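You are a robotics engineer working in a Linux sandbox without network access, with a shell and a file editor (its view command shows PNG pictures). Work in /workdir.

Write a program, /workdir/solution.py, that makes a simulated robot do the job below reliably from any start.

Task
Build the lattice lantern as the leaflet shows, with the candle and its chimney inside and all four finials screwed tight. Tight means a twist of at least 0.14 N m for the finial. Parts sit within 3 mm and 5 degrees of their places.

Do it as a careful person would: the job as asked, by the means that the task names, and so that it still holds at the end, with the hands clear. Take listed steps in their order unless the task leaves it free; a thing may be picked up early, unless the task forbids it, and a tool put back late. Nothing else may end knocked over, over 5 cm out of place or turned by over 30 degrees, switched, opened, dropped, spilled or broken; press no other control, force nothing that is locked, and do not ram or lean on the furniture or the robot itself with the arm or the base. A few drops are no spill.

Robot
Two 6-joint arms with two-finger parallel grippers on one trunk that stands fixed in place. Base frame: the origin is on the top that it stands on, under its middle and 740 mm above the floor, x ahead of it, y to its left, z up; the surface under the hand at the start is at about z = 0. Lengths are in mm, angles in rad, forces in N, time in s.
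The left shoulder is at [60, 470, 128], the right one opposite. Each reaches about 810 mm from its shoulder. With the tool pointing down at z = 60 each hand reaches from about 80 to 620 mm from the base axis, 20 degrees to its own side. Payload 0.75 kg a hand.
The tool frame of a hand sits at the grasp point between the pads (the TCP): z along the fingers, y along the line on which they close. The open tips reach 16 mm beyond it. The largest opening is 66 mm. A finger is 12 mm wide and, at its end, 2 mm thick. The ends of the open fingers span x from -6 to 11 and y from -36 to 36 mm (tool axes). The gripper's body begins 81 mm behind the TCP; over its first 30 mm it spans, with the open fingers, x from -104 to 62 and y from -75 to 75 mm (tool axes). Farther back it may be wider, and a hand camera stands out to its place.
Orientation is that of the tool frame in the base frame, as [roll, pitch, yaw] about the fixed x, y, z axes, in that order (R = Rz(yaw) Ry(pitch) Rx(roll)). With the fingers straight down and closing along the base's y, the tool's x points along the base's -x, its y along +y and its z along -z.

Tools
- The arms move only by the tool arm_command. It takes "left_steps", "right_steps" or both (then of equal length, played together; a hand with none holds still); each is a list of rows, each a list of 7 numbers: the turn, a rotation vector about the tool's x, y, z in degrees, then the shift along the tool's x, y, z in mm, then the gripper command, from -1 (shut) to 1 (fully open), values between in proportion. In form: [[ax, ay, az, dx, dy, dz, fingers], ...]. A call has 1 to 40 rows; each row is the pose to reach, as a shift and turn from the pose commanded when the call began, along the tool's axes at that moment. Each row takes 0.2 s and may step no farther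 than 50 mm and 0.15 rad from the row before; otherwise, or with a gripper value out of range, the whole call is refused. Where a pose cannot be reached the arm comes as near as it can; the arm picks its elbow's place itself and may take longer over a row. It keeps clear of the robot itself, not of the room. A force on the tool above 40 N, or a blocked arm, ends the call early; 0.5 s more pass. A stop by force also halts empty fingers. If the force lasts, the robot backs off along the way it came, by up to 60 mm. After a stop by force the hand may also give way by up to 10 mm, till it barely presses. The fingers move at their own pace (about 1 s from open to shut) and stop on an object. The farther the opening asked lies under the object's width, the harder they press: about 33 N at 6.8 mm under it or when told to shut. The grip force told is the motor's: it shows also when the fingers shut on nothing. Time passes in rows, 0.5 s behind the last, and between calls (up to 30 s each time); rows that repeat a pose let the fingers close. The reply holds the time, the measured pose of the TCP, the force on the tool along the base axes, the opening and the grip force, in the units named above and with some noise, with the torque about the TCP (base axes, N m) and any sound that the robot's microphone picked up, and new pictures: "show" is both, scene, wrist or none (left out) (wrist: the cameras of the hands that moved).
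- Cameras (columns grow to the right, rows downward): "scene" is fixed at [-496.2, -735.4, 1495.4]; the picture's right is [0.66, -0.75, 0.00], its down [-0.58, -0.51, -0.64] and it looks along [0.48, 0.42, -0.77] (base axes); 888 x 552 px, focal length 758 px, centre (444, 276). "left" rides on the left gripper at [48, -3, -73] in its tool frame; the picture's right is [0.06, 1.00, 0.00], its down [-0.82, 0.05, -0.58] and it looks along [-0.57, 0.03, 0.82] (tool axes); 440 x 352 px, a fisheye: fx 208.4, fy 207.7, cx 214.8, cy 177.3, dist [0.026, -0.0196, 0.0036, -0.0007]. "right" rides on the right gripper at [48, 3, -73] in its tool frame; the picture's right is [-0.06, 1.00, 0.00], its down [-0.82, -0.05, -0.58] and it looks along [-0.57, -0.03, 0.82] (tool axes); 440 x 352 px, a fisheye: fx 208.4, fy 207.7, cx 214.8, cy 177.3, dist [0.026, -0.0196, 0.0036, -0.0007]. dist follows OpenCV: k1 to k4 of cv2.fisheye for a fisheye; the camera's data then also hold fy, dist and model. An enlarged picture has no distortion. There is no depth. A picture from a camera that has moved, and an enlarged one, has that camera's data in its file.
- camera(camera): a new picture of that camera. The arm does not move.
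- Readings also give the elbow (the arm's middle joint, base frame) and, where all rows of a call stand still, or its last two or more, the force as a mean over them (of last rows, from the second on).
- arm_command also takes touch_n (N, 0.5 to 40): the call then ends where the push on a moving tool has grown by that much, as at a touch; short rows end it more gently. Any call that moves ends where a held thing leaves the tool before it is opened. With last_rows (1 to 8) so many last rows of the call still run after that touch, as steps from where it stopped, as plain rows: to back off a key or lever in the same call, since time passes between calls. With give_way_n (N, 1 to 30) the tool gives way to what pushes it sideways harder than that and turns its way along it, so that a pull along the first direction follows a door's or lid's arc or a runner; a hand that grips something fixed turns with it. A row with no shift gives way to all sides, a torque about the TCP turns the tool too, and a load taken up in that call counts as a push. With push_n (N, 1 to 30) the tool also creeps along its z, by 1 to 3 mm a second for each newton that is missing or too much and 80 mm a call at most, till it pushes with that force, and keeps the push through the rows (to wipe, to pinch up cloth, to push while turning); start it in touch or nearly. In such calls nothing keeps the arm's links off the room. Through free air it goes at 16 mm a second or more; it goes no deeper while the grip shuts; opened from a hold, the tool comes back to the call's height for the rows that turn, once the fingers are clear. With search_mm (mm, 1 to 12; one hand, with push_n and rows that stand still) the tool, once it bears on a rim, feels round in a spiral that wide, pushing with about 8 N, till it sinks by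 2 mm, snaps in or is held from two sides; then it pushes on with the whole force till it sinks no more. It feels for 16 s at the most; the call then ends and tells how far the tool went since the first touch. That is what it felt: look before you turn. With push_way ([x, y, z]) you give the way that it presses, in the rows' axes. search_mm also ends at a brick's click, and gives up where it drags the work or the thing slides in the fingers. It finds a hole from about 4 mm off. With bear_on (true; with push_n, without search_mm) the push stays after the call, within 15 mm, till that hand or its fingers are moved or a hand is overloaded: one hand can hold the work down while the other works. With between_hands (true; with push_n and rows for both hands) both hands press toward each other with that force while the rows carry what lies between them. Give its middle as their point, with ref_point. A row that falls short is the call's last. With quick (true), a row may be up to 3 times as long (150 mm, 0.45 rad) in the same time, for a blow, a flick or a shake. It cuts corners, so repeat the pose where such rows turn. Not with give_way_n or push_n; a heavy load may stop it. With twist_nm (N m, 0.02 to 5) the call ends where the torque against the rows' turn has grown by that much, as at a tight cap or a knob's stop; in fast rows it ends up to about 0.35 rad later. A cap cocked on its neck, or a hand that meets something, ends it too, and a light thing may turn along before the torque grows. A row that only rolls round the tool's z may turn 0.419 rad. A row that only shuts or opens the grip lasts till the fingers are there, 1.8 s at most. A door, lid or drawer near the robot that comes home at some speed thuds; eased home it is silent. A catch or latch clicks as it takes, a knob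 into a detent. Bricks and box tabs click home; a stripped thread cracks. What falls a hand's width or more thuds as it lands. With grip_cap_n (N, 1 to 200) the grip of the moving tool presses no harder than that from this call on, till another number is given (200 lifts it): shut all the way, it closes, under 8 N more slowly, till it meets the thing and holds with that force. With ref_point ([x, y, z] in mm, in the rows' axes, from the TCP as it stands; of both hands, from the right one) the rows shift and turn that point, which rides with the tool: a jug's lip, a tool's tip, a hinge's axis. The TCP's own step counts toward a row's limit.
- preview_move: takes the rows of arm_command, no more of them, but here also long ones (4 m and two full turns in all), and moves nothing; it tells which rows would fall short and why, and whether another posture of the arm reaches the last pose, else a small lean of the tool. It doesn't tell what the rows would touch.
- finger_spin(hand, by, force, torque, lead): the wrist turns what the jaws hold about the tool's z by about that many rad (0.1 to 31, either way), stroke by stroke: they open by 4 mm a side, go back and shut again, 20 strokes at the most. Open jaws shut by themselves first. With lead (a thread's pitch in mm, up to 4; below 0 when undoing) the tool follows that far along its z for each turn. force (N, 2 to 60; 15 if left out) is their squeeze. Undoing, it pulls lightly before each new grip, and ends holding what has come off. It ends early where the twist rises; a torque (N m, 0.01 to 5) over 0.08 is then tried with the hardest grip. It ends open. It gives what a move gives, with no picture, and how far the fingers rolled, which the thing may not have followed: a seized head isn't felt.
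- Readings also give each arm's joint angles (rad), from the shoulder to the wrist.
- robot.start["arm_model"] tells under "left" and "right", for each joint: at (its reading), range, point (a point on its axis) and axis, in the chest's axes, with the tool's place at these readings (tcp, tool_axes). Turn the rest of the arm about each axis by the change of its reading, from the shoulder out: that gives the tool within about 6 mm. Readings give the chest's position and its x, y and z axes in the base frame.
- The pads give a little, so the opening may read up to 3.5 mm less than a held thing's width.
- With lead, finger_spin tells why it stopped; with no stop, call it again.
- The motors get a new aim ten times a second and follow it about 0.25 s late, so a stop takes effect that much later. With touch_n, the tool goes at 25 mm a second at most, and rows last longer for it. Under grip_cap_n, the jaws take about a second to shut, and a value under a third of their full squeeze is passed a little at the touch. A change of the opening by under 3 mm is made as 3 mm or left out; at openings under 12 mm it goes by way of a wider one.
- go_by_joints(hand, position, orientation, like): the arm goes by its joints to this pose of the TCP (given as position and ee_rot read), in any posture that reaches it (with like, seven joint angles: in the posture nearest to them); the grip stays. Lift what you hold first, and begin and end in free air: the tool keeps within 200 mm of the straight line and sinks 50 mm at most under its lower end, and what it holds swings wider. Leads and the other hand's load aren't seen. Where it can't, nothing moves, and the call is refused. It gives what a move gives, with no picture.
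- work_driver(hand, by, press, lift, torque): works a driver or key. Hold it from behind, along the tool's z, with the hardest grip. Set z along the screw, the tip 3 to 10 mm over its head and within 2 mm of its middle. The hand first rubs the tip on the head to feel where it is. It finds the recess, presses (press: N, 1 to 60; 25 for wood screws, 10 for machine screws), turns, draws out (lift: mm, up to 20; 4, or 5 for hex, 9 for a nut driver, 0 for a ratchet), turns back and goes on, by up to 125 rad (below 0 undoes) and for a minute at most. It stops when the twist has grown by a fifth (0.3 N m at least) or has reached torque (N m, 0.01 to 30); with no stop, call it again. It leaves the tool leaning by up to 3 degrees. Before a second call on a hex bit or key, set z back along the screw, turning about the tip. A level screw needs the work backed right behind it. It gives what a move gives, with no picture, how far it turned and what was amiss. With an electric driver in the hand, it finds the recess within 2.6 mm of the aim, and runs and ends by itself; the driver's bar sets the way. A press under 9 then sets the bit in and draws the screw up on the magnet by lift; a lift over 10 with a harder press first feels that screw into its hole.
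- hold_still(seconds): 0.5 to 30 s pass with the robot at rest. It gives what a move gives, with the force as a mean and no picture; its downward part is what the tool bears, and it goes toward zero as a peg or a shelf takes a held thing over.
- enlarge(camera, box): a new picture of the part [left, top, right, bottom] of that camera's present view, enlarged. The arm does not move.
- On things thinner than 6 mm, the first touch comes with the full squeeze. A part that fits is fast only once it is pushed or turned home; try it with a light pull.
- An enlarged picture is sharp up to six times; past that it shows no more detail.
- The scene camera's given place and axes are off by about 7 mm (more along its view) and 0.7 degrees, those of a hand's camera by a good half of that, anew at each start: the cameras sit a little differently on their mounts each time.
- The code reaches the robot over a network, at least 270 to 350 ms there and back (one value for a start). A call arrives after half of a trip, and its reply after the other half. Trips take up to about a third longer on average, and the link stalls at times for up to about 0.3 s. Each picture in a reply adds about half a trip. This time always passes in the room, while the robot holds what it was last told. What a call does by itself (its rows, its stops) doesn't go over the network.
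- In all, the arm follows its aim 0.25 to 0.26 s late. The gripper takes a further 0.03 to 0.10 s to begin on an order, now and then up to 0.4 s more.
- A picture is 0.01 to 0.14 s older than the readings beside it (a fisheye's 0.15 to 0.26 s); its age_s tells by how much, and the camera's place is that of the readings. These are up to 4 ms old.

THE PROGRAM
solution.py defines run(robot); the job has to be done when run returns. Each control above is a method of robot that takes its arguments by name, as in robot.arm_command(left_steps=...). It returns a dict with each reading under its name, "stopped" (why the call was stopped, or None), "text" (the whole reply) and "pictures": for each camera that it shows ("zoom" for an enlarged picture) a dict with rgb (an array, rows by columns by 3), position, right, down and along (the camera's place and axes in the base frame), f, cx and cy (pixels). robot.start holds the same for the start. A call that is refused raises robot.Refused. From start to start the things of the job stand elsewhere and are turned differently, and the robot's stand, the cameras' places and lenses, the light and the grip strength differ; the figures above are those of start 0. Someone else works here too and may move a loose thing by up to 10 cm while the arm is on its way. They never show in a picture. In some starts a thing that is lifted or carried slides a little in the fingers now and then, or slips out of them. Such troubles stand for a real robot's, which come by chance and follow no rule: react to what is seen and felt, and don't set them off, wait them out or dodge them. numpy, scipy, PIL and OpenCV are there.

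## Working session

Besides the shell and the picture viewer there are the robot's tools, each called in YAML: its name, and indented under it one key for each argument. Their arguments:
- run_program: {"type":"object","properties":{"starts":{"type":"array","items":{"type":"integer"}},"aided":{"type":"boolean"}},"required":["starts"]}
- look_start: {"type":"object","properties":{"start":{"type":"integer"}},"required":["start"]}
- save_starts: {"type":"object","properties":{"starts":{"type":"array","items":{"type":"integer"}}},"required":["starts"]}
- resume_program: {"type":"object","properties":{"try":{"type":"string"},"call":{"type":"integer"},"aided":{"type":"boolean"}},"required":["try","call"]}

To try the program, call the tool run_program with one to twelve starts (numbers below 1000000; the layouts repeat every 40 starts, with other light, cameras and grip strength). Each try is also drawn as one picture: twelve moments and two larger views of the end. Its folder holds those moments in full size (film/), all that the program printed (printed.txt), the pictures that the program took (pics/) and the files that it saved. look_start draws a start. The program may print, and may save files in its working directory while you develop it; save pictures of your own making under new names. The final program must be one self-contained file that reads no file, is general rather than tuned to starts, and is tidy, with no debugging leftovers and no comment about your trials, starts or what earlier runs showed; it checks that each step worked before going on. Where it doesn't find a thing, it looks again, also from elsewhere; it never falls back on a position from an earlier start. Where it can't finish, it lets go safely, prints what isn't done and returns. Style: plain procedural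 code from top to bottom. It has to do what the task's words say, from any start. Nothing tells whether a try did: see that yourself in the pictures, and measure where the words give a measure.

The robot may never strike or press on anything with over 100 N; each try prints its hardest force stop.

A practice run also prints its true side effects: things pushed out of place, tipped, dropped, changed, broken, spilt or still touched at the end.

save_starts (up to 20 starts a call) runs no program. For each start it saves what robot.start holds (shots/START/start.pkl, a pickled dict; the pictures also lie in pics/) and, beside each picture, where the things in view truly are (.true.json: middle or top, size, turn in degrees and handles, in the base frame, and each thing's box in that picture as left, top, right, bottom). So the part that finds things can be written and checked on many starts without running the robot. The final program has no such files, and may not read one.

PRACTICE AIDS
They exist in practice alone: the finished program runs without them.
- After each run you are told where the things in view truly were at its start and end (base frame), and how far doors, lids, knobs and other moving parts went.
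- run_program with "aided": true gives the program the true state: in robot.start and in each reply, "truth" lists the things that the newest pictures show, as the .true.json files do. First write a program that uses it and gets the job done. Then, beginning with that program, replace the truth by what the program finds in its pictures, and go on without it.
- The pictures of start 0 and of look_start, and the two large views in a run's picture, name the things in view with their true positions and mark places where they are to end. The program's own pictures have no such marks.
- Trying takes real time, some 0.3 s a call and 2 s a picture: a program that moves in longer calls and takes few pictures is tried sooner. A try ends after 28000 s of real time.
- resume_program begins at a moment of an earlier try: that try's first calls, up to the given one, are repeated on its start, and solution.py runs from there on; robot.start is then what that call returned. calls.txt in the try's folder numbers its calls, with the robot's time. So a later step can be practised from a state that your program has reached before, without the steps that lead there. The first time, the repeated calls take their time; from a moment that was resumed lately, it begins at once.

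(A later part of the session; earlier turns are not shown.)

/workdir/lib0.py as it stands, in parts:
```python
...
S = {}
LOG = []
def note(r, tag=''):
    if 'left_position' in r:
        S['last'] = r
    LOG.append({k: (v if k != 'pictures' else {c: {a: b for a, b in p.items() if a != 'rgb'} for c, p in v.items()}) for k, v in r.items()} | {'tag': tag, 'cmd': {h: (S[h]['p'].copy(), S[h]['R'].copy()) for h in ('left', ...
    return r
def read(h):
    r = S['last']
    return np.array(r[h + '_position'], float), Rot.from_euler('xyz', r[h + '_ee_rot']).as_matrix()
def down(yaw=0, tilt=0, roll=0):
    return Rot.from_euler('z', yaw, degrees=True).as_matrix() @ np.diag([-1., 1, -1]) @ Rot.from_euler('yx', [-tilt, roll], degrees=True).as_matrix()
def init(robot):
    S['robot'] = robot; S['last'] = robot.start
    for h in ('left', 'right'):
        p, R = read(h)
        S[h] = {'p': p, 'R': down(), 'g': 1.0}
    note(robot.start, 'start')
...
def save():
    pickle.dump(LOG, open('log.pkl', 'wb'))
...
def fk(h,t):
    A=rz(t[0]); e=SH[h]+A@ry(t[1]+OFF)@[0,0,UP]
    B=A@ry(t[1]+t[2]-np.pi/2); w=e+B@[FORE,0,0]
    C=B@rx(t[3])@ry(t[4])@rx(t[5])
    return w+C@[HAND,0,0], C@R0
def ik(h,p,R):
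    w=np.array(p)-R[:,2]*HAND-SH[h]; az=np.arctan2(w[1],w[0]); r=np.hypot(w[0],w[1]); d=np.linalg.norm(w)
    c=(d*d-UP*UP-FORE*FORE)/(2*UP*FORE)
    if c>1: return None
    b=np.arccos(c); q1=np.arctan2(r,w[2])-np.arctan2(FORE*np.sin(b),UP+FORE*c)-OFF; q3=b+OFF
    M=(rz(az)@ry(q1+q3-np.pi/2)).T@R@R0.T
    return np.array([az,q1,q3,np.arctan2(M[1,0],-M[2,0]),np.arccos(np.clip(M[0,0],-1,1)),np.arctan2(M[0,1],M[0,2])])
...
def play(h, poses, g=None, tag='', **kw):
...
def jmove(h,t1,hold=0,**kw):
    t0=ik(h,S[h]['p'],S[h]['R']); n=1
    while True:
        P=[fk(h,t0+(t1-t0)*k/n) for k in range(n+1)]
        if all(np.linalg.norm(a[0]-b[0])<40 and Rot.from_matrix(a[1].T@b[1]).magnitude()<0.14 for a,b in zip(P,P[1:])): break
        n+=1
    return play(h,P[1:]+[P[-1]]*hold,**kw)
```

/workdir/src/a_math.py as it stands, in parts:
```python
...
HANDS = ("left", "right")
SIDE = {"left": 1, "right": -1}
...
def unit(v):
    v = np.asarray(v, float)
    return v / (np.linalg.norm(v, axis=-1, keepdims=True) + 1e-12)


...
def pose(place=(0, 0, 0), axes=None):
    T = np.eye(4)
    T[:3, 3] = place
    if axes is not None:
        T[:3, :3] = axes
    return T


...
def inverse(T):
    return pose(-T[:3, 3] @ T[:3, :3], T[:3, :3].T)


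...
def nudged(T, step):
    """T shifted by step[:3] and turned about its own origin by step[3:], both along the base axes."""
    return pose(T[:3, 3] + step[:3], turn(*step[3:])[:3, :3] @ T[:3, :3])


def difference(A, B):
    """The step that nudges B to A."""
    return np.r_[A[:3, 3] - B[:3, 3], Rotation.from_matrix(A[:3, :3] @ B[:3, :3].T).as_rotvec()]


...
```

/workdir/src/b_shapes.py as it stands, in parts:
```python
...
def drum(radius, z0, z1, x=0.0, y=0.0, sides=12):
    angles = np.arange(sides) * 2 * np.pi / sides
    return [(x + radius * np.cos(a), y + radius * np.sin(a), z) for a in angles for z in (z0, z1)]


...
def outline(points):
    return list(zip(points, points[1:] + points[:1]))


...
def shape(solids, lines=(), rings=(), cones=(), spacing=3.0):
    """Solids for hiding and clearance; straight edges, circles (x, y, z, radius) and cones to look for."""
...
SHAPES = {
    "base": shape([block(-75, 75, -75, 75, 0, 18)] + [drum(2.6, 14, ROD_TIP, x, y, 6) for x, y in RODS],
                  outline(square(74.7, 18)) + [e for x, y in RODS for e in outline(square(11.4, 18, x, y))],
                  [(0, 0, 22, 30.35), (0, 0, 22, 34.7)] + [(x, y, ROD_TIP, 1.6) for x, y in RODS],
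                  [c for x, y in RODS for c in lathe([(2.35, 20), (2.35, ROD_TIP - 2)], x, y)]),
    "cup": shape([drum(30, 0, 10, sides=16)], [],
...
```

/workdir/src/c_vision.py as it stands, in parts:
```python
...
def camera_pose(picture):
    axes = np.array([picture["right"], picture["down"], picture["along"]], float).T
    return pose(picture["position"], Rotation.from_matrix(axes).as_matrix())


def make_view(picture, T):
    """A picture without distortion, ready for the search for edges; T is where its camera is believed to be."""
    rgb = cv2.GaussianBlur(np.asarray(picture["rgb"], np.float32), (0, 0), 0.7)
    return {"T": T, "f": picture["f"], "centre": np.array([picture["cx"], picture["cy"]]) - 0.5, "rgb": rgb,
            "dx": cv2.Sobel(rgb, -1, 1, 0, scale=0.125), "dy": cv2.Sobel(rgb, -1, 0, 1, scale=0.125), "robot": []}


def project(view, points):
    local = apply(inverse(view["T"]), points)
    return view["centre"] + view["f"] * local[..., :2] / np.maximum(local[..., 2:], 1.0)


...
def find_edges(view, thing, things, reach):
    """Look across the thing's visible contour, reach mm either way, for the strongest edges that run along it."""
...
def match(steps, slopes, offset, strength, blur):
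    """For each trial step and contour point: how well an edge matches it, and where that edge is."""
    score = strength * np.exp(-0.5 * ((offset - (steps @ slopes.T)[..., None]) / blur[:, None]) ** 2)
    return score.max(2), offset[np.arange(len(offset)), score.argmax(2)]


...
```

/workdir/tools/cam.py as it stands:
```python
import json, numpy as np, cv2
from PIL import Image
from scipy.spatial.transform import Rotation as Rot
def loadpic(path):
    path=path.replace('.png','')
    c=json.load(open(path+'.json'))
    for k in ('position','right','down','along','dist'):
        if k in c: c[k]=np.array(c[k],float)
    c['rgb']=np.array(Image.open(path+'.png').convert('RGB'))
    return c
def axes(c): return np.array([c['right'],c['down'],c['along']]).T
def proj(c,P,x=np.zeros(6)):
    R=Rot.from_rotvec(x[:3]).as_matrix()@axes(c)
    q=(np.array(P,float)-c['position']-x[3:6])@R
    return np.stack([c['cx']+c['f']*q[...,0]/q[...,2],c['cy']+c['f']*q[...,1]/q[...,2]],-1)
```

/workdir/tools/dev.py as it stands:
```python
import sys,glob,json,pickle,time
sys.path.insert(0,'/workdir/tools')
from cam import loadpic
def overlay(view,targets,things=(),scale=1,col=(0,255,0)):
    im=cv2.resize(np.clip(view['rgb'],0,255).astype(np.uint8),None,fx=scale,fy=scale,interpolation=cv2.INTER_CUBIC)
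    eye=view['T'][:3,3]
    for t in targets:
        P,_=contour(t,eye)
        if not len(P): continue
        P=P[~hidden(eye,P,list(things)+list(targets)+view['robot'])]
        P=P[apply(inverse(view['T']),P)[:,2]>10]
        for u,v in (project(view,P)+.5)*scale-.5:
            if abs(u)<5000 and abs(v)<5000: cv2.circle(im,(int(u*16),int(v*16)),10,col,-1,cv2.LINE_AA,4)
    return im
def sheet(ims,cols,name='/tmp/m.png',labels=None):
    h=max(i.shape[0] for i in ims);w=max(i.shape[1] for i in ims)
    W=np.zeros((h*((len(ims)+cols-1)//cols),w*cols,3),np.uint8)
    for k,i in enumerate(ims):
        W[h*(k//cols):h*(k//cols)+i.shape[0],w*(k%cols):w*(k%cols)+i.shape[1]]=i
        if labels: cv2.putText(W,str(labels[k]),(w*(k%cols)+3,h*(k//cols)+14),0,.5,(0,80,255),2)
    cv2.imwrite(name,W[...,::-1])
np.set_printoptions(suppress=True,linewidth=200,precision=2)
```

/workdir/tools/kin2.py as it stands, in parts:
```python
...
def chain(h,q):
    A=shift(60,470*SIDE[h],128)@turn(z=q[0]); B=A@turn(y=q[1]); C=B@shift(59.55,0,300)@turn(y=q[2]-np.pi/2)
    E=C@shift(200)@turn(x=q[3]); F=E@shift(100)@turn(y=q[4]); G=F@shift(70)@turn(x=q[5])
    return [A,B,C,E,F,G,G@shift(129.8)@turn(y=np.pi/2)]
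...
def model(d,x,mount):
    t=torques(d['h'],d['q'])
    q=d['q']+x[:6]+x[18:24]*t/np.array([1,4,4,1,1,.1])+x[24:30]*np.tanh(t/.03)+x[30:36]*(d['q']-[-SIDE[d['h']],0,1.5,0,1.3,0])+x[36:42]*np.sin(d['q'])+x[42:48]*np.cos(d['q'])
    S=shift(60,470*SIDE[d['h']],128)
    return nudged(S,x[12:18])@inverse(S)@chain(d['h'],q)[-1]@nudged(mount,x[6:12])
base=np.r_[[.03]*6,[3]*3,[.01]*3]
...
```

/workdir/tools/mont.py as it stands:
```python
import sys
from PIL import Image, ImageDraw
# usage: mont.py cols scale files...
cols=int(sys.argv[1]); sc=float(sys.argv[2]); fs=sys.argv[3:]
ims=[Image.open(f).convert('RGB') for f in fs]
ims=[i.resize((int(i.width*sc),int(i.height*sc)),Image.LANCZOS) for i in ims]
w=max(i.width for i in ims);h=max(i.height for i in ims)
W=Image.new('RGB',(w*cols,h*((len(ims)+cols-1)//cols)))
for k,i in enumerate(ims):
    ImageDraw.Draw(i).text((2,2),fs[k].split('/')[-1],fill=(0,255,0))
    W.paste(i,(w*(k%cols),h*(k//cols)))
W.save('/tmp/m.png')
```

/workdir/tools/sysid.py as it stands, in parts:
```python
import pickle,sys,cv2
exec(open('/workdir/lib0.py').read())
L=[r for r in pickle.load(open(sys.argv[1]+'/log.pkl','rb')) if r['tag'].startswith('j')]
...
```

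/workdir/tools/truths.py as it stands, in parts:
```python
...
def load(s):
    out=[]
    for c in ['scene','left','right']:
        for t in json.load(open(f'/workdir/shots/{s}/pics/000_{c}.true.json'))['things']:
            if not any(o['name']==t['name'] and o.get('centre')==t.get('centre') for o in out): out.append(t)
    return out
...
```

View /tmp/m.png

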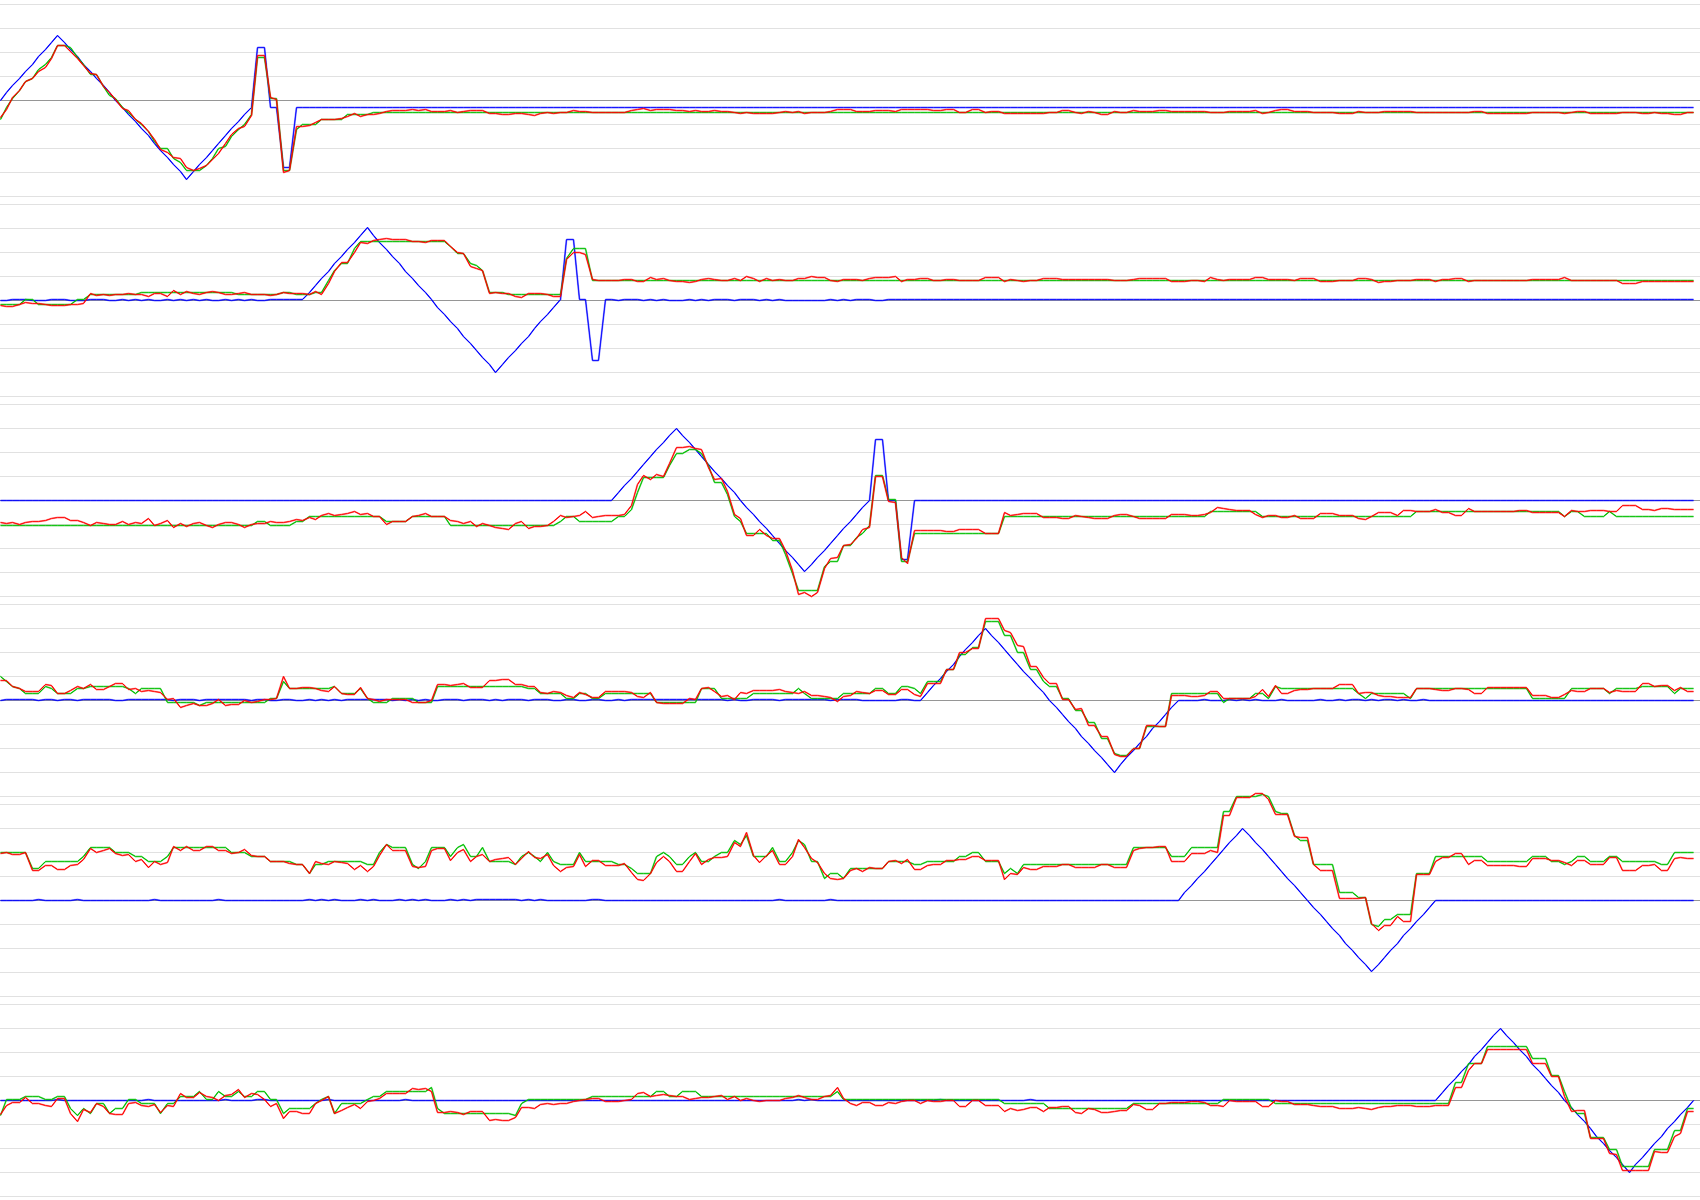

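```bash
cd /workdir; export OMP_NUM_THREADS=1; cat > tools/fing1.py <<'EOF'
for f in ('src/a_math.py','src/b_shapes.py','src/c_vision.py','tools/dev.py'): exec(open('/workdir/'+f).read())
D=pickle.load(open('/tmp/kin.pkl','rb'))
M={(2,'left'):[0.21,-0.06,-6.2,-2.39,2.86,3.17],(2,'right'):[-0.26,-0.54,6.31,0.28,-0.54,-4.24],(0,'left'):[0.94,2.86,-5.53,1.42,3.01,-5.92],(0,'right'):[0.09,-6.51,2.08,-0.7,7.38,1.66]}
SEC=[(16,-3.5,8.5,0,1.5),(0,-9,12,.7,8),(-30,-21,20,4.5,22)]
def flat(c,f=600,size=(760,400),c0=(380,250)):
    K=np.array([[c['f'],0,c['cx']-.5],[0,c['fy'],c['cy']-.5],[0,0,1]])
    N=np.array([[f,0,c0[0]-.5],[0,f,c0[1]-.5],[0,0,1.]])
    m=cv2.fisheye.initUndistortRectifyMap(K,np.array(c['dist']),np.eye(3),N,size,cv2.CV_32FC1)
    return {'rgb':cv2.remap(c['rgb'],*m,cv2.INTER_CUBIC),'f':f,'cx':c0[0],'cy':c0[1]}
ims=[]
for (s,h),m in M.items():
    E=[d for d in D if d['h']==h]
    m0=inverse(E[0]['tcp'])@E[0]['given']; mount=nudged(m0,np.mean([difference(inverse(d['tcp'])@d['given'],m0) for d in E],0))
    np.set_printoptions(precision=4); print(h,mount[:3,3],Rotation.from_matrix(mount[:3,:3]).as_rotvec())
    st=pickle.load(open(f'/workdir/shots/{s}/start.pkl','rb')); c=st['pictures'][h]; print(c['f'],c['fy'],c['cx'],c['cy'],st[h+'_width'])
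    v=make_view(flat(c),nudged(mount,np.array(m)*[1,1,1,1e-3,1e-3,1e-3]))
    L=[]
    for sg in (-1,1):
        R=[[(x,sg*(33+y),z) for x,y in ((x0,y0),(x1,y0),(x1,y1),(x0,y1))] for z,x0,x1,y0,y1 in SEC]
        L+=outline(R[0])+list(zip(R[0],R[1]))+list(zip(R[1],R[2]))
    SHAPES['f']=shape([drum(1,-100,-99)],L,spacing=1.5)
    v['rgb']=255*(v['rgb']/255)**.6
    ims.append(overlay(v,[{'kind':'f','T':np.eye(4)}]))
sheet(ims,2)
EOF
python3 tools/fing1.py
```

```text
left [ 47.4398  -1.9984 -73.3669] [-0.4898 -0.4617  1.4606]
208.4 207.7 214.8 177.3 66.0
right [ 48.0239   2.8865 -74.3582] [-0.469  -0.4981  1.5755]
208.4 207.7 214.8 177.3 66.0
left [ 47.4398  -1.9984 -73.3669] [-0.4898 -0.4617  1.4606]
208.4 207.7 214.8 177.3 66.0
right [ 48.0239   2.8865 -74.3582] [-0.469  -0.4981  1.5755]
208.4 207.7 214.8 177.3 66.0
```

View /tmp/m.png

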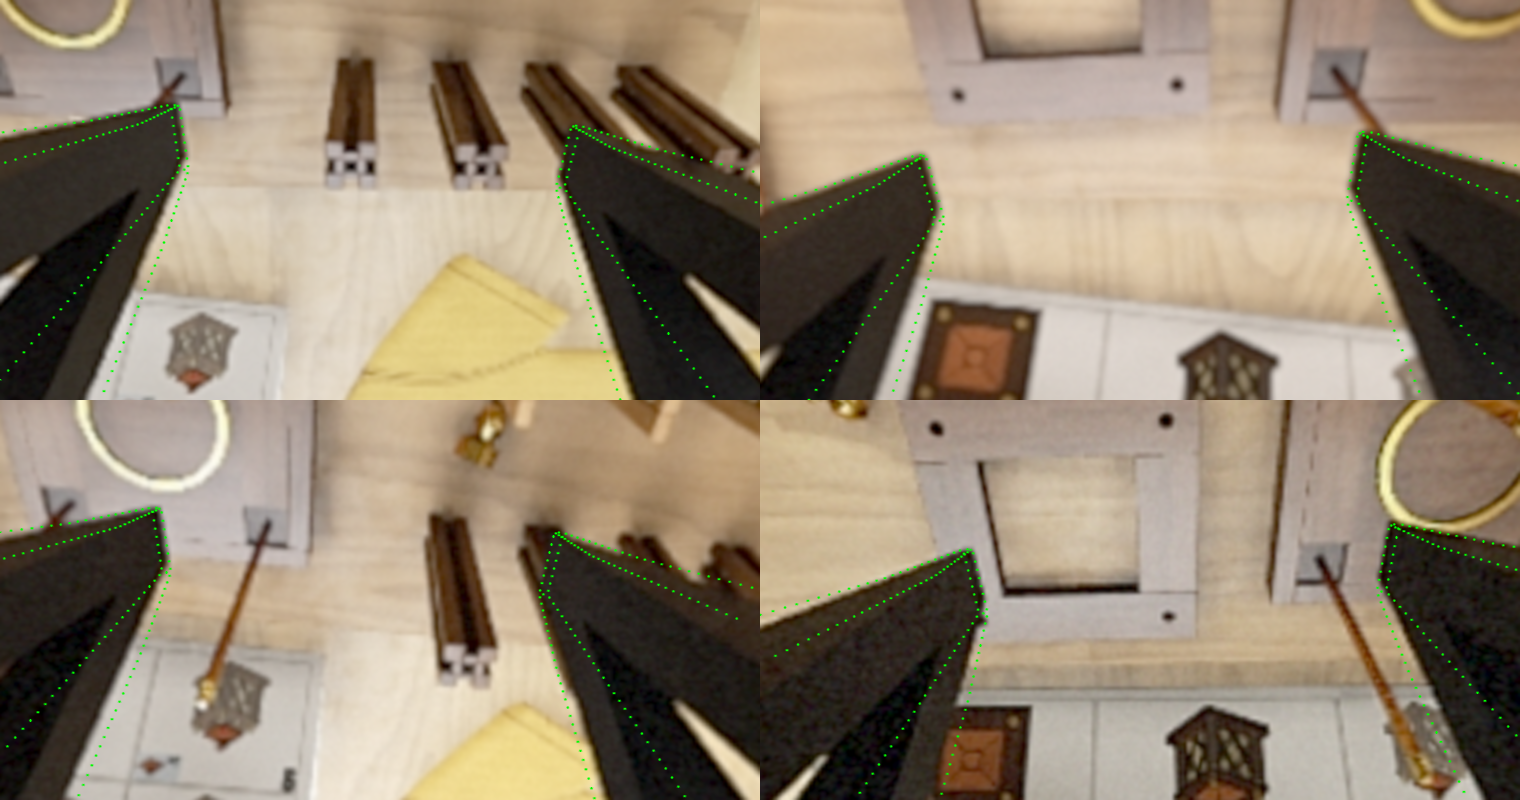

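```bash
cd /workdir; export OMP_NUM_THREADS=1
cat > tools/kin4.py <<'EOF'
__name__='x'
exec(open('/workdir/tools/kin2.py').read())
def torques(h,q): return np.zeros(6)
# joint fit on raw edge pixels with lens + geometry freedom
for run in ('007_start2','007_start0'):
  for h in HANDS:
    E=[d for d in D if d['run']==run and d['h']==h]
    m0=inverse(E[0]['tcp'])@E[0]['given']; mount=nudged(m0,np.mean([difference(inverse(d['tcp'])@d['given'],m0) for d in E],0))
    for d in E:
        c=loadpic(d['file']); v=make_view(c,d['T']); b={'kind':'base','T':pose(d['B'])}
        e=find_edges(v,b,[b],1.5); sh=np.hypot(.7,.25*e['scale']); sc,goal=match(np.zeros((1,3)),e['slope'],e['offset'],e['strength'],sh)
        n=unit((e['slope']@v['T'][:3,:3])[:,:2]); u=project(v,e['points'])
        d.update(P=e['points'],n=n,u=u+goal[0][:,None]*n,w=np.sqrt(sc[0]*e['weight'])/sh,c=v['centre'])
    sg=np.r_[0,base[1:],[8]*3,[.03]*3,[0]*30]; k=np.flatnonzero(sg)
    for extra in ([0]*8,[.02,0,0,0,0,0,0,0],[0,.02,0,0,0,0,0,0],[.02,.02,2,2,2,.01,.01,.02]):
        def res(z):
            x=np.zeros(48); x[k]=z[:len(k)]*sg[k]; y=z[len(k):]*extra; out=[z]
            for d in E:
                P=d['P']-d['B']; Q=P*(1+y[1]); Q[:,2]+=y[2]*(abs(P[:,2]-158)<.01)+y[3]*(abs(P[:,2]-22)<.01)
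                edge=abs(P[:,:2]).max(1)>74; Q[edge,:2]*=1+y[5]; Q[abs(P[:,2]-22)<.01,:2]*=1+y[6]
                v={'T':model(d,x,mount),'f':d['f']*(1+y[0]+np.array([0,y[7]])),'centre':d['c']}
                out.append(np.sum((project(v,Q+d['B'])-d['u'])*d['n'],1)*d['w'])
            return np.concatenate(out)
        r=least_squares(res,np.zeros(len(k)+8),max_nfev=6); x=np.zeros(48); x[k]=r.x[:len(k)]*sg[k]
        print(run,h,round(2*r.cost),len(r.fun),'mnt',x[6:9],'sh',x[12:15],'extra',r.x[len(k):]*extra*[100,100,1,1,1,100,100,100])
EOF
time python3 tools/kin4.py
```

```text
007_start2 left 2852 18668 mnt [ 0.4   0.09 -6.46] sh [ 4.44  0.94 -4.58] extra [0. 0. 0. 0. 0. 0. 0. 0.]
007_start2 left 2846 18668 mnt [ 0.43  0.11 -6.65] sh [ 4.44  0.94 -4.66] extra [0.09 0.   0.   0.   0.   0.   0.   0.  ]
007_start2 left 2847 18668 mnt [ 0.4   0.07 -6.45] sh [ 4.48  0.91 -4.73] extra [ 0.   -0.05  0.    0.    0.    0.    0.    0.  ]
007_start2 left 2820 18668 mnt [ 0.48  0.09 -6.64] sh [ 4.47  0.92 -4.99] extra [ 0.1  -0.03 -0.15 -0.16  0.   -0.06 -0.02  0.06]
007_start2 right 2427 18750 mnt [-0.21 -0.66  6.18] sh [ 4.38  1.24 -3.1 ] extra [0. 0. 0. 0. 0. 0. 0. 0.]
007_start2 right 2417 18750 mnt [-0.17 -0.67  6.07] sh [ 4.39  1.25 -3.03] extra [0.09 0.   0.   0.   0.   0.   0.   0.  ]
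007_start2 right 2384 18750 mnt [-0.13 -0.62  6.23] sh [ 4.36  1.16 -2.73] extra [0.   0.11 0.   0.   0.   0.   0.   0.  ]
007_start2 right 2350 18750 mnt [-0.11 -0.64  6.12] sh [ 4.39  1.2  -2.43] extra [0.09 0.06 0.22 0.1  0.   0.1  0.03 0.01]
007_start0 left 3168 18499 mnt [ 1.14  3.33 -5.86] sh [-8.89 -1.34 -4.15] extra [0. 0. 0. 0. 0. 0. 0. 0.]
007_start0 left 3124 18499 mnt [ 1.09  3.3  -5.49] sh [-8.93 -1.34 -4.01] extra [-0.18  0.    0.    0.    0.    0.    0.    0.  ]
007_start0 left 3168 18499 mnt [ 1.14  3.33 -5.86] sh [-8.89 -1.34 -4.14] extra [0. 0. 0. 0. 0. 0. 0. 0.]
007_start0 left 3080 18499 mnt [ 1.16  3.29 -5.51] sh [-8.94 -1.31 -4.03] extra [-0.15  0.04 -0.04 -0.05 -0.   -0.15 -0.1   0.1 ]
007_start0 right 2662 18755 mnt [ 0.35 -6.66  2.26] sh [-2.88  1.01 -2.37] extra [0. 0. 0. 0. 0. 0. 0. 0.]
007_start0 right 2659 18755 mnt [ 0.32 -6.65  2.34] sh [-2.87  1.01 -2.38] extra [-0.05  0.    0.    0.    0.    0.    0.    0.  ]
007_start0 right 2592 18755 mnt [ 0.42 -6.6   2.23] sh [-2.95  0.91 -2.13] extra [0.   0.13 0.   0.   0.   0.   0.   0.  ]
007_start0 right 2551 18755 mnt [ 0.35 -6.62  2.33] sh [-2.96  0.94 -1.94] extra [-0.02  0.12  0.09 -0.03  0.   -0.04 -0.01 -0.09]
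real	0m14.848s
user	0m14.731s
sys	0m0.108s
```

```bash
cd /workdir; export OMP_NUM_THREADS=1; cat > /tmp/t.py <<'EOF'
__name__='x'
exec(open('/workdir/tools/kin2.py').read())
R=[];C=[];F=[]
for s in range(40):
    st=pickle.load(open(f'/workdir/shots/{s}/start.pkl','rb'))
    for h in HANDS:
        q=np.array(st[h+'_joint angles'])[[0,1,3,4,5,6]]*[-SIDE[h],1,1,-SIDE[h],1,-SIDE[h]]
        T=pose(st[h+'_position'],Rotation.from_euler('xyz',st[h+'_ee_rot']).as_matrix())
        R.append(np.r_[difference(T,chain(h,q)[-1])*[1,1,1,1e3,1e3,1e3],T[:3,3]*[1,SIDE[h],1],(inverse(T)@camera_pose(st['pictures'][h]))[:3,3]])
    C.append(np.r_[st['chest position'],st['pictures']['scene']['position'],st['pictures']['scene']['f'],st['pictures']['left']['f'],st['pictures']['right']['cx']])
R=np.array(R);C=np.array(C)
print(R[::2].mean(0),R[::2].std(0),R[1::2].mean(0),R[1::2].std(0),C.min(0),C.max(0),sep='\n'); print(st.keys()); print(st['text'][:1500])
EOF
python3 /tmp/t.py; tail -5 runs/008_start2/calls.txt
```

```text
[  0.06  -0.11   0.21   0.18  -0.85   0.44 327.89 160.17 248.97  47.51  -1.9  -73.24]
[ 0.25  0.23  0.3   1.02  0.98  1.19 29.5  64.35 24.94  0.39  0.19  0.29]
[  0.03  -0.05   0.11  -0.08  -0.59  -0.75 327.95 132.25 241.85  48.04   2.88 -74.3 ]
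[ 0.25  0.22  0.31  1.12  0.9   0.88 27.86 73.4  20.71  0.22  0.16  0.15]
[   -0.2    -0.2   127.7  -831.1 -1499.9   615.8   515.7   208.4   214.8]
[   0.2    0.2  128.2  180.9  777.1 1576.1  758.3  208.4  214.8]
dict_keys(['stopped', 'text', 'clock', 'left_position', 'left_ee_rot', 'left_ft_force', 'left_wrist_torque', 'left_width', 'left_grasp_force', 'left_joint angles', 'left_elbow', 'right_position', 'right_ee_rot', 'right_ft_force', 'right_wrist_torque', 'right_width', 'right_grasp_force', 'right_joint angles', 'right_elbow', 'chest position', 'chest axes', 'pictures', 'arm_model'])
clock: 0.0
left_position: [314.6, 163.2, 231.0]
left_ee_rot: [3.131, -0.007, 3.14]
left_ft_force: [-0.4, -0.2, 0.1]
left_wrist_torque: [0.0, 0.04, -0.02]
left_width: 66.1
left_grasp_force: 0.1
left_joint angles: [0.878, 0.143, 0.0, 1.381, 0.0, 1.63, 0.876]
left_elbow: [125.1, 392.0, 416.9]
right_position: [329.6, -131.0, 229.7]
right_ee_rot: [-3.13, -0.007, -3.141]
right_ft_force: [-0.3, -0.7, -0.6]
right_wrist_torque: [0.01, 0.0, 0.01]
right_width: 66.1
right_grasp_force: 0.1
right_joint angles: [0.901, 0.271, 0.0, 1.206, -0.002, 1.681, 0.899]
right_elbow: [145.0, -362.0, 400.9]
chest position: [-0.1, -0.1, 128.0]
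chest axes: [[1.0, -0.0002, 0.0], [0.0002, 1.0, 0.0], [0.0, 0.0, 1.0]]
262 288.4 s arm_command
263 289.6 s arm_command
264 290.7 s arm_command
265 291.8 s arm_command
266 292.9 s arm_command
```

```bash
cd /workdir; python3 - <<'EOF'
import pickle,glob
seen=set()
for f in sorted(glob.glob('runs/*/log.pkl')):
    for l in pickle.load(open(f,'rb')):
        if l.get('stopped') or any('reach' in k for k in l):
            k=str(l.get('stopped'))[:30]+str([k for k in l if 'reach' in k])
            if k not in seen:
                seen.add(k); print(f,repr(l['stopped']),[ (k,v) for k,v in l.items() if 'reach' in k]); print(l['text'][:500]); print('--')
EOF
python3 tools/mont.py 2 0.9 $(ls runs/009_start19/pics/*zoom.png | sed -n '8,11p')
```

```text
runs/004_start1/log.pkl None [('left hand out of reach, approached as far as the arm can', 'row 12 (row 12: the arm is stretched; short by 19.0 mm and 0.0 rad)')]
clock: 3.2
left_position: [339.9, 46.7, 253.9]
left_ee_rot: [3.126, -0.002, 3.14]
left_ft_force: [-6.9, 10.8, -4.5]
left_wrist_torque: [-0.35, -0.14, -0.09]
left_width: 65.9
left_grasp_force: 0.1
left_joint angles: [0.99, 0.768, 0.0, 0.274, -0.007, 2.115, 0.983]
left_elbow: [197.9, 260.0, 302.1]
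left hand out of reach, approached as far as the arm can: row 12 (row 12: the arm is stretched; short by 19.0 mm and 0.0 rad)
right_position: [395.8, -470.1, 227.1]
right_ee_rot: [3.141, -0.009, -3.137]

--
runs/005_start1/log.pkl 'stopped in row 6 (right hand): the force on the tool passed its limit at 59 N (the readings are from after the stop); the commanded pose is now the measured one' []
clock: 68.1
left_position: [359.5, 184.9, 224.5]
left_ee_rot: [3.055, -0.415, 2.552]
left_ft_force: [3.7, -2.9, 2.4]
left_wrist_torque: [0.13, 0.26, -0.02]
left_width: 65.9
left_grasp_force: 0.1
left_joint angles: [0.766, 0.513, 0.0, 0.901, -0.017, 2.152, 0.15]
left_elbow: [202.9, 331.9, 360.0]
right_position: [210.9, -16.5, 104.3]
right_ee_rot: [3.117, -0.487, -2.976]
right_ft_force: [-8.5, -14.6, -4.5]
right_wrist_torque: [0.2, -0.27, -0.17]
right_width: 0.0
right_grasp_force: 19.5
right_joint
--
```

View /tmp/m.png

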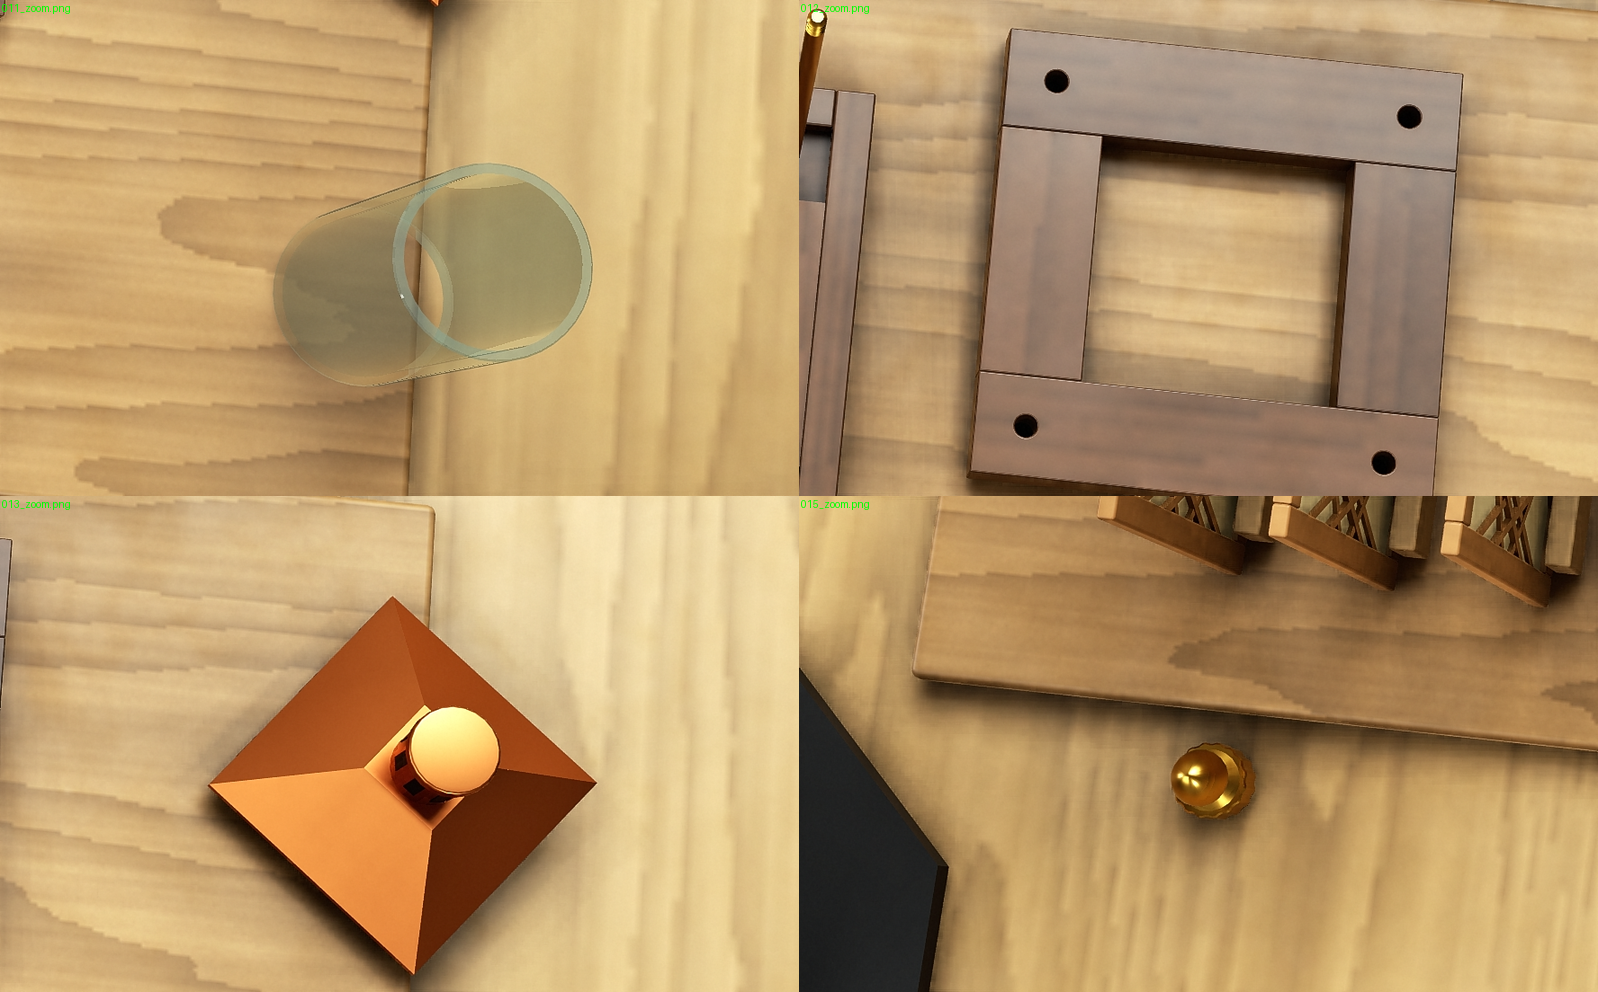

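```bash
cd /workdir; cat lib0.py > solution.py; cat >> solution.py <<'EOF'

def rq(h): return ik(h,*read(h))
def run(robot):
    init(robot)
    for h,s in (('right',-1),('left',1)):
        p,R=read(h)
        t0=S['last']['clock']
        r=note(robot.go_by_joints(hand=h,position=[float(x) for x in p+[0,0,20]],orientation=[float(x) for x in S['last'][h+'_ee_rot']]),'gbj')
        S[h]['p'],S[h]['R']=p+[0,0,20],R
        print('gbj',r['clock']-t0,np.round(read(h)[0]-S[h]['p'],1),[k for k in r if k not in robot.start])
        jmove(h,ik(h,[300,480*s,300],down(0,10)))
    for h,p,R in (('left',[352,-52,290],down(-90,55)),('right',[352,-52,205],down(40,0)),('left',[300,52,265],down(0,40))):
        t=ik(h,p,R); up=ik(h,np.array(p)+[0,0,20],R)
        jmove(h,t+[0,-.12,0,0,0,0])
        for mode in ('A','B'):
            b=np.zeros(6)
            for k in range(14):
                if mode=='A': path=[t+b+[0,-x,0,0,0,0] for x in (.04,.07,.07,.04,.02,.01,0,0)]
                else: path=[t+b+np.array([-.4,-1,-.7,.5,-.7,.5])*x for x in (.04,.07,.07,.04,.02,.01,0,0)]
                play(h,[fk(h,x) for x in path],tag=mode); LOG[-1].update(h=h,t=t,q=rq(h),b=b.copy())
                if k<8: b+=(1 if k==0 else .5)*(t-rq(h))
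        for mode,dz,gain in (('C',1.5,.4),('D',3,.4),('E',.7,.4)):
            n=14
            t=ik(h,np.array(p)+[0,0,12 if h=='right' else 20],R)
            if h=='right' and dz>2: n=7
            jmove(h,t+b+[0,-.09,0,0,0,0])
            for k in range(n):
                t=ik(h,np.array(p)+[0,0,(12 if h=='right' else 20)-dz*k],R)
                jmove(h,t+b,tag=mode); LOG[-1].update(h=h,t=t,q=rq(h),b=b.copy())
                b+=gain*(t-rq(h))
        for k in range(6):
            play(h,[(S[h]['p'],S[h]['R'])],tag='F'); LOG[-1].update(h=h,t=t,q=rq(h),b=b.copy())
        jmove(h,t+[0,-.15,0,0,0,0])
        jmove(h,ik(h,[300,480*(1 if h=='left' else -1),300],down(0,10)))
    h='left'; t=rq(h); t[5]=-2.5; jmove(h,t)
    c=S[h]; rows=[[*np.degrees(Rot.from_euler('z',.4*k).as_rotvec()),0,0,0,1] for k in range(1,13)]
    try:
        r=note(robot.arm_command(left_steps=[[float(x) for x in row] for row in rows])); print(r['left_joint angles'])
    except robot.Refused as e: print(e)
    save()
EOF
```

```text
(no output)
```

run_program:
  starts: [2,3]

```text
start 2: the program ran to its end; ended at 416 s after 245 calls; force stops 0; side effects: none; picture: runs/010_start2/film.png
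truly, at the start (base frame, mm): grooved post middle [380.0, 325.0, 75.0], turned -90.0 degrees; lattice panel middle [240.0, 295.0, 71.0], turned 0.0 degrees; grooved post middle [380.0, 270.0, 75.0], turned -90.0 degrees; lattice panel middle [240.0, 250.0, 71.0], turned 0.0 degrees; grooved post middle [380.0, 215.0, 75.0], turned -90.0 degrees; lattice panel middle [240.0, 205.0, 71.0], turned 0.0 degrees; grooved post middle [380.0, 160.0, 75.0], turned -90.0 degrees; lattice panel middle [240.0, 160.0, 71.0], turned 0.0 degrees; candle cup middle [201.0, -238.0, 21.0], turned 58.0 degrees; pillar candle middle [347.0, -424.0, 16.0], turned -3.0 degrees; chimney middle [301.0, -295.0, 65.0], turned -114.0 degrees; top frame middle [336.0, -166.0, 18.0], turned 93.0 degrees; copper hood middle [435.0, -375.0, 36.0], turned -103.0 degrees; finial middle [188.0, -80.0, 21.0], turned -174.0 degrees; finial middle [205.0, 55.0, 21.0], turned -142.0 degrees; finial middle [138.0, 14.0, 9.0], turned -146.0 degrees
truly, at the end (base frame, mm): grooved post middle [380.0, 325.0, 75.0], turned -90.0 degrees; lattice panel middle [240.0, 295.0, 71.0], turned 0.0 degrees; grooved post middle [380.0, 270.0, 75.0], turned -90.0 degrees; lattice panel middle [240.0, 250.0, 71.0], turned 0.0 degrees; grooved post middle [380.0, 215.0, 75.0], turned -90.0 degrees; lattice panel middle [240.0, 205.0, 71.0], turned 0.0 degrees; grooved post middle [380.0, 160.0, 75.0], turned -90.0 degrees; lattice panel middle [240.0, 160.0, 71.0], turned 0.0 degrees; candle cup middle [201.0, -238.0, 21.0], turned 58.0 degrees; pillar candle middle [347.0, -424.0, 16.0], turned -3.0 degrees; chimney middle [301.0, -295.0, 65.0], turned -114.0 degrees; top frame middle [336.0, -166.0, 18.0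], turned 93.0 degrees; copper hood middle [435.0, -375.0, 36.0], turned -103.0 degrees; finial middle [188.0, -80.0, 21.0], turned -174.0 degrees; finial middle [205.0, 55.0, 21.0], turned -142.0 degrees; finial middle [138.0, 14.0, 9.0], turned -146.0 degrees
gbj 1.0 [-0.1 -0.1 -5.9] []
gbj 1.2000000000000002 [-0.1  0.1 -6.1] []
[-0.038, -0.454, 0.0, 1.794, 0.002, 1.644, -2.285]

start 3: the program ran to its end; ended at 398 s after 245 calls; force stops 0; side effects: none; picture: runs/010_start3/film.png
truly, at the start (base frame, mm): grooved post middle [380.0, 325.0, 75.0], turned -90.0 degrees; lattice panel middle [240.0, 295.0, 71.0], turned 0.0 degrees; grooved post middle [380.0, 270.0, 75.0], turned -90.0 degrees; lattice panel middle [240.0, 250.0, 71.0], turned 0.0 degrees; grooved post middle [380.0, 215.0, 75.0], turned -90.0 degrees; lattice panel middle [240.0, 205.0, 71.0], turned 0.0 degrees; grooved post middle [380.0, 160.0, 75.0], turned -90.0 degrees; lattice panel middle [240.0, 160.0, 71.0], turned 0.0 degrees; candle cup middle [170.0, -141.0, 21.0], turned 124.0 degrees; pillar candle middle [246.0, -158.0, 42.0], turned -104.0 degrees; chimney middle [241.0, -341.0, 65.0], turned 109.0 degrees; top frame middle [396.0, -176.0, 18.0], turned -172.0 degrees; copper hood middle [393.0, -340.0, 38.0], turned 112.0 degrees; finial middle [136.0, -8.0, 9.0], turned -170.0 degrees; finial middle [123.0, -271.0, 9.0], turned 176.0 degrees; finial middle [122.0, -319.0, 9.0], turned 15.0 degrees
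truly, at the end (base frame, mm): grooved post middle [380.0, 325.0, 75.0], turned -90.0 degrees; lattice panel middle [240.0, 295.0, 71.0], turned 0.0 degrees; grooved post middle [380.0, 270.0, 75.0], turned -90.0 degrees; lattice panel middle [240.0, 250.0, 71.0], turned 0.0 degrees; grooved post middle [380.0, 215.0, 75.0], turned -90.0 degrees; lattice panel middle [240.0, 205.0, 71.0], turned 0.0 degrees; grooved post middle [380.0, 160.0, 75.0], turned -90.0 degrees; lattice panel middle [240.0, 160.0, 71.0], turned 0.0 degrees; candle cup middle [170.0, -141.0, 21.0], turned 124.0 degrees; pillar candle middle [246.0, -158.0, 42.0], turned -104.0 degrees; chimney middle [241.0, -341.0, 65.0], turned 109.0 degrees; top frame middle [396.0, -176.0, 18.0], turned -172.0 degrees; copper hood middle [393.0, -340.0, 38.0], turned 112.0 degrees; finial middle [136.0, -8.0, 9.0], turned -170.0 degrees; finial middle [123.0, -271.0, 9.0], turned 176.0 degrees; finial middle [122.0, -319.0, 9.0], turned 15.0 degrees
gbj 1.0 [-0.7 -1.3 -5.1] []
gbj 1.2000000000000002 [ 0.1  0.  -6. ] []
[-0.037, -0.456, 0.0, 1.796, 0.005, 1.646, -2.288]
```

```bash
cd /workdir; cat > tools/sysid2.py <<'EOF'
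import pickle,sys,cv2
exec(open('/workdir/lib0.py').read())
im=np.full((1300,1800,3),255,np.uint8)
for n,run in enumerate(sys.argv[1:]):
    L=[r for r in pickle.load(open(run+'/log.pkl','rb')) if 'q' in r]
    E=np.array([fk(r['h'],r['q'])[0]-fk(r['h'],r['t'])[0] for r in L]); Q=np.array([r['q']-r['t']-r['b'] for r in L])*1e3
    dx=1800/len(L); y0=130+650*n
    for v in range(-4,5): cv2.line(im,(0,y0-v*30),(1800,y0-v*30),(225,225,225) if v else (150,150,150))
    y1=y0+340
    for v in range(-20,31,10): cv2.line(im,(0,y1-v*7),(1800,y1-v*7),(225,225,225) if v else (150,150,150))
    for k,r in enumerate(L):
        if k==0 or r['tag']!=L[k-1]['tag']: cv2.line(im,(int(k*dx),y0-120),(int(k*dx),y0+500),(0,0,0)); cv2.putText(im,r['tag'],(int(k*dx)+3,y0-100),0,.7,(0,0,0),2)
    cols=((0,0,255),(0,170,0),(255,0,0),(200,0,200),(0,170,220),(120,120,120))
    for j in range(3): cv2.polylines(im,[np.int32(np.c_[np.arange(len(L))*dx,y0-np.clip(E[:,j],-4.2,4.2)*30])],False,cols[j],2 if j<2 else 1,cv2.LINE_AA)
    for j in range(6): cv2.polylines(im,[np.int32(np.c_[np.arange(len(L))*dx,y1-np.clip(Q[:,j],-24,30)*7])],False,cols[j],2 if j<3 else 1,cv2.LINE_AA)
cv2.imwrite('/tmp/m.png',im)
EOF
python3 tools/sysid2.py runs/010_start2 runs/010_start3
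```

```text
(no output)
```

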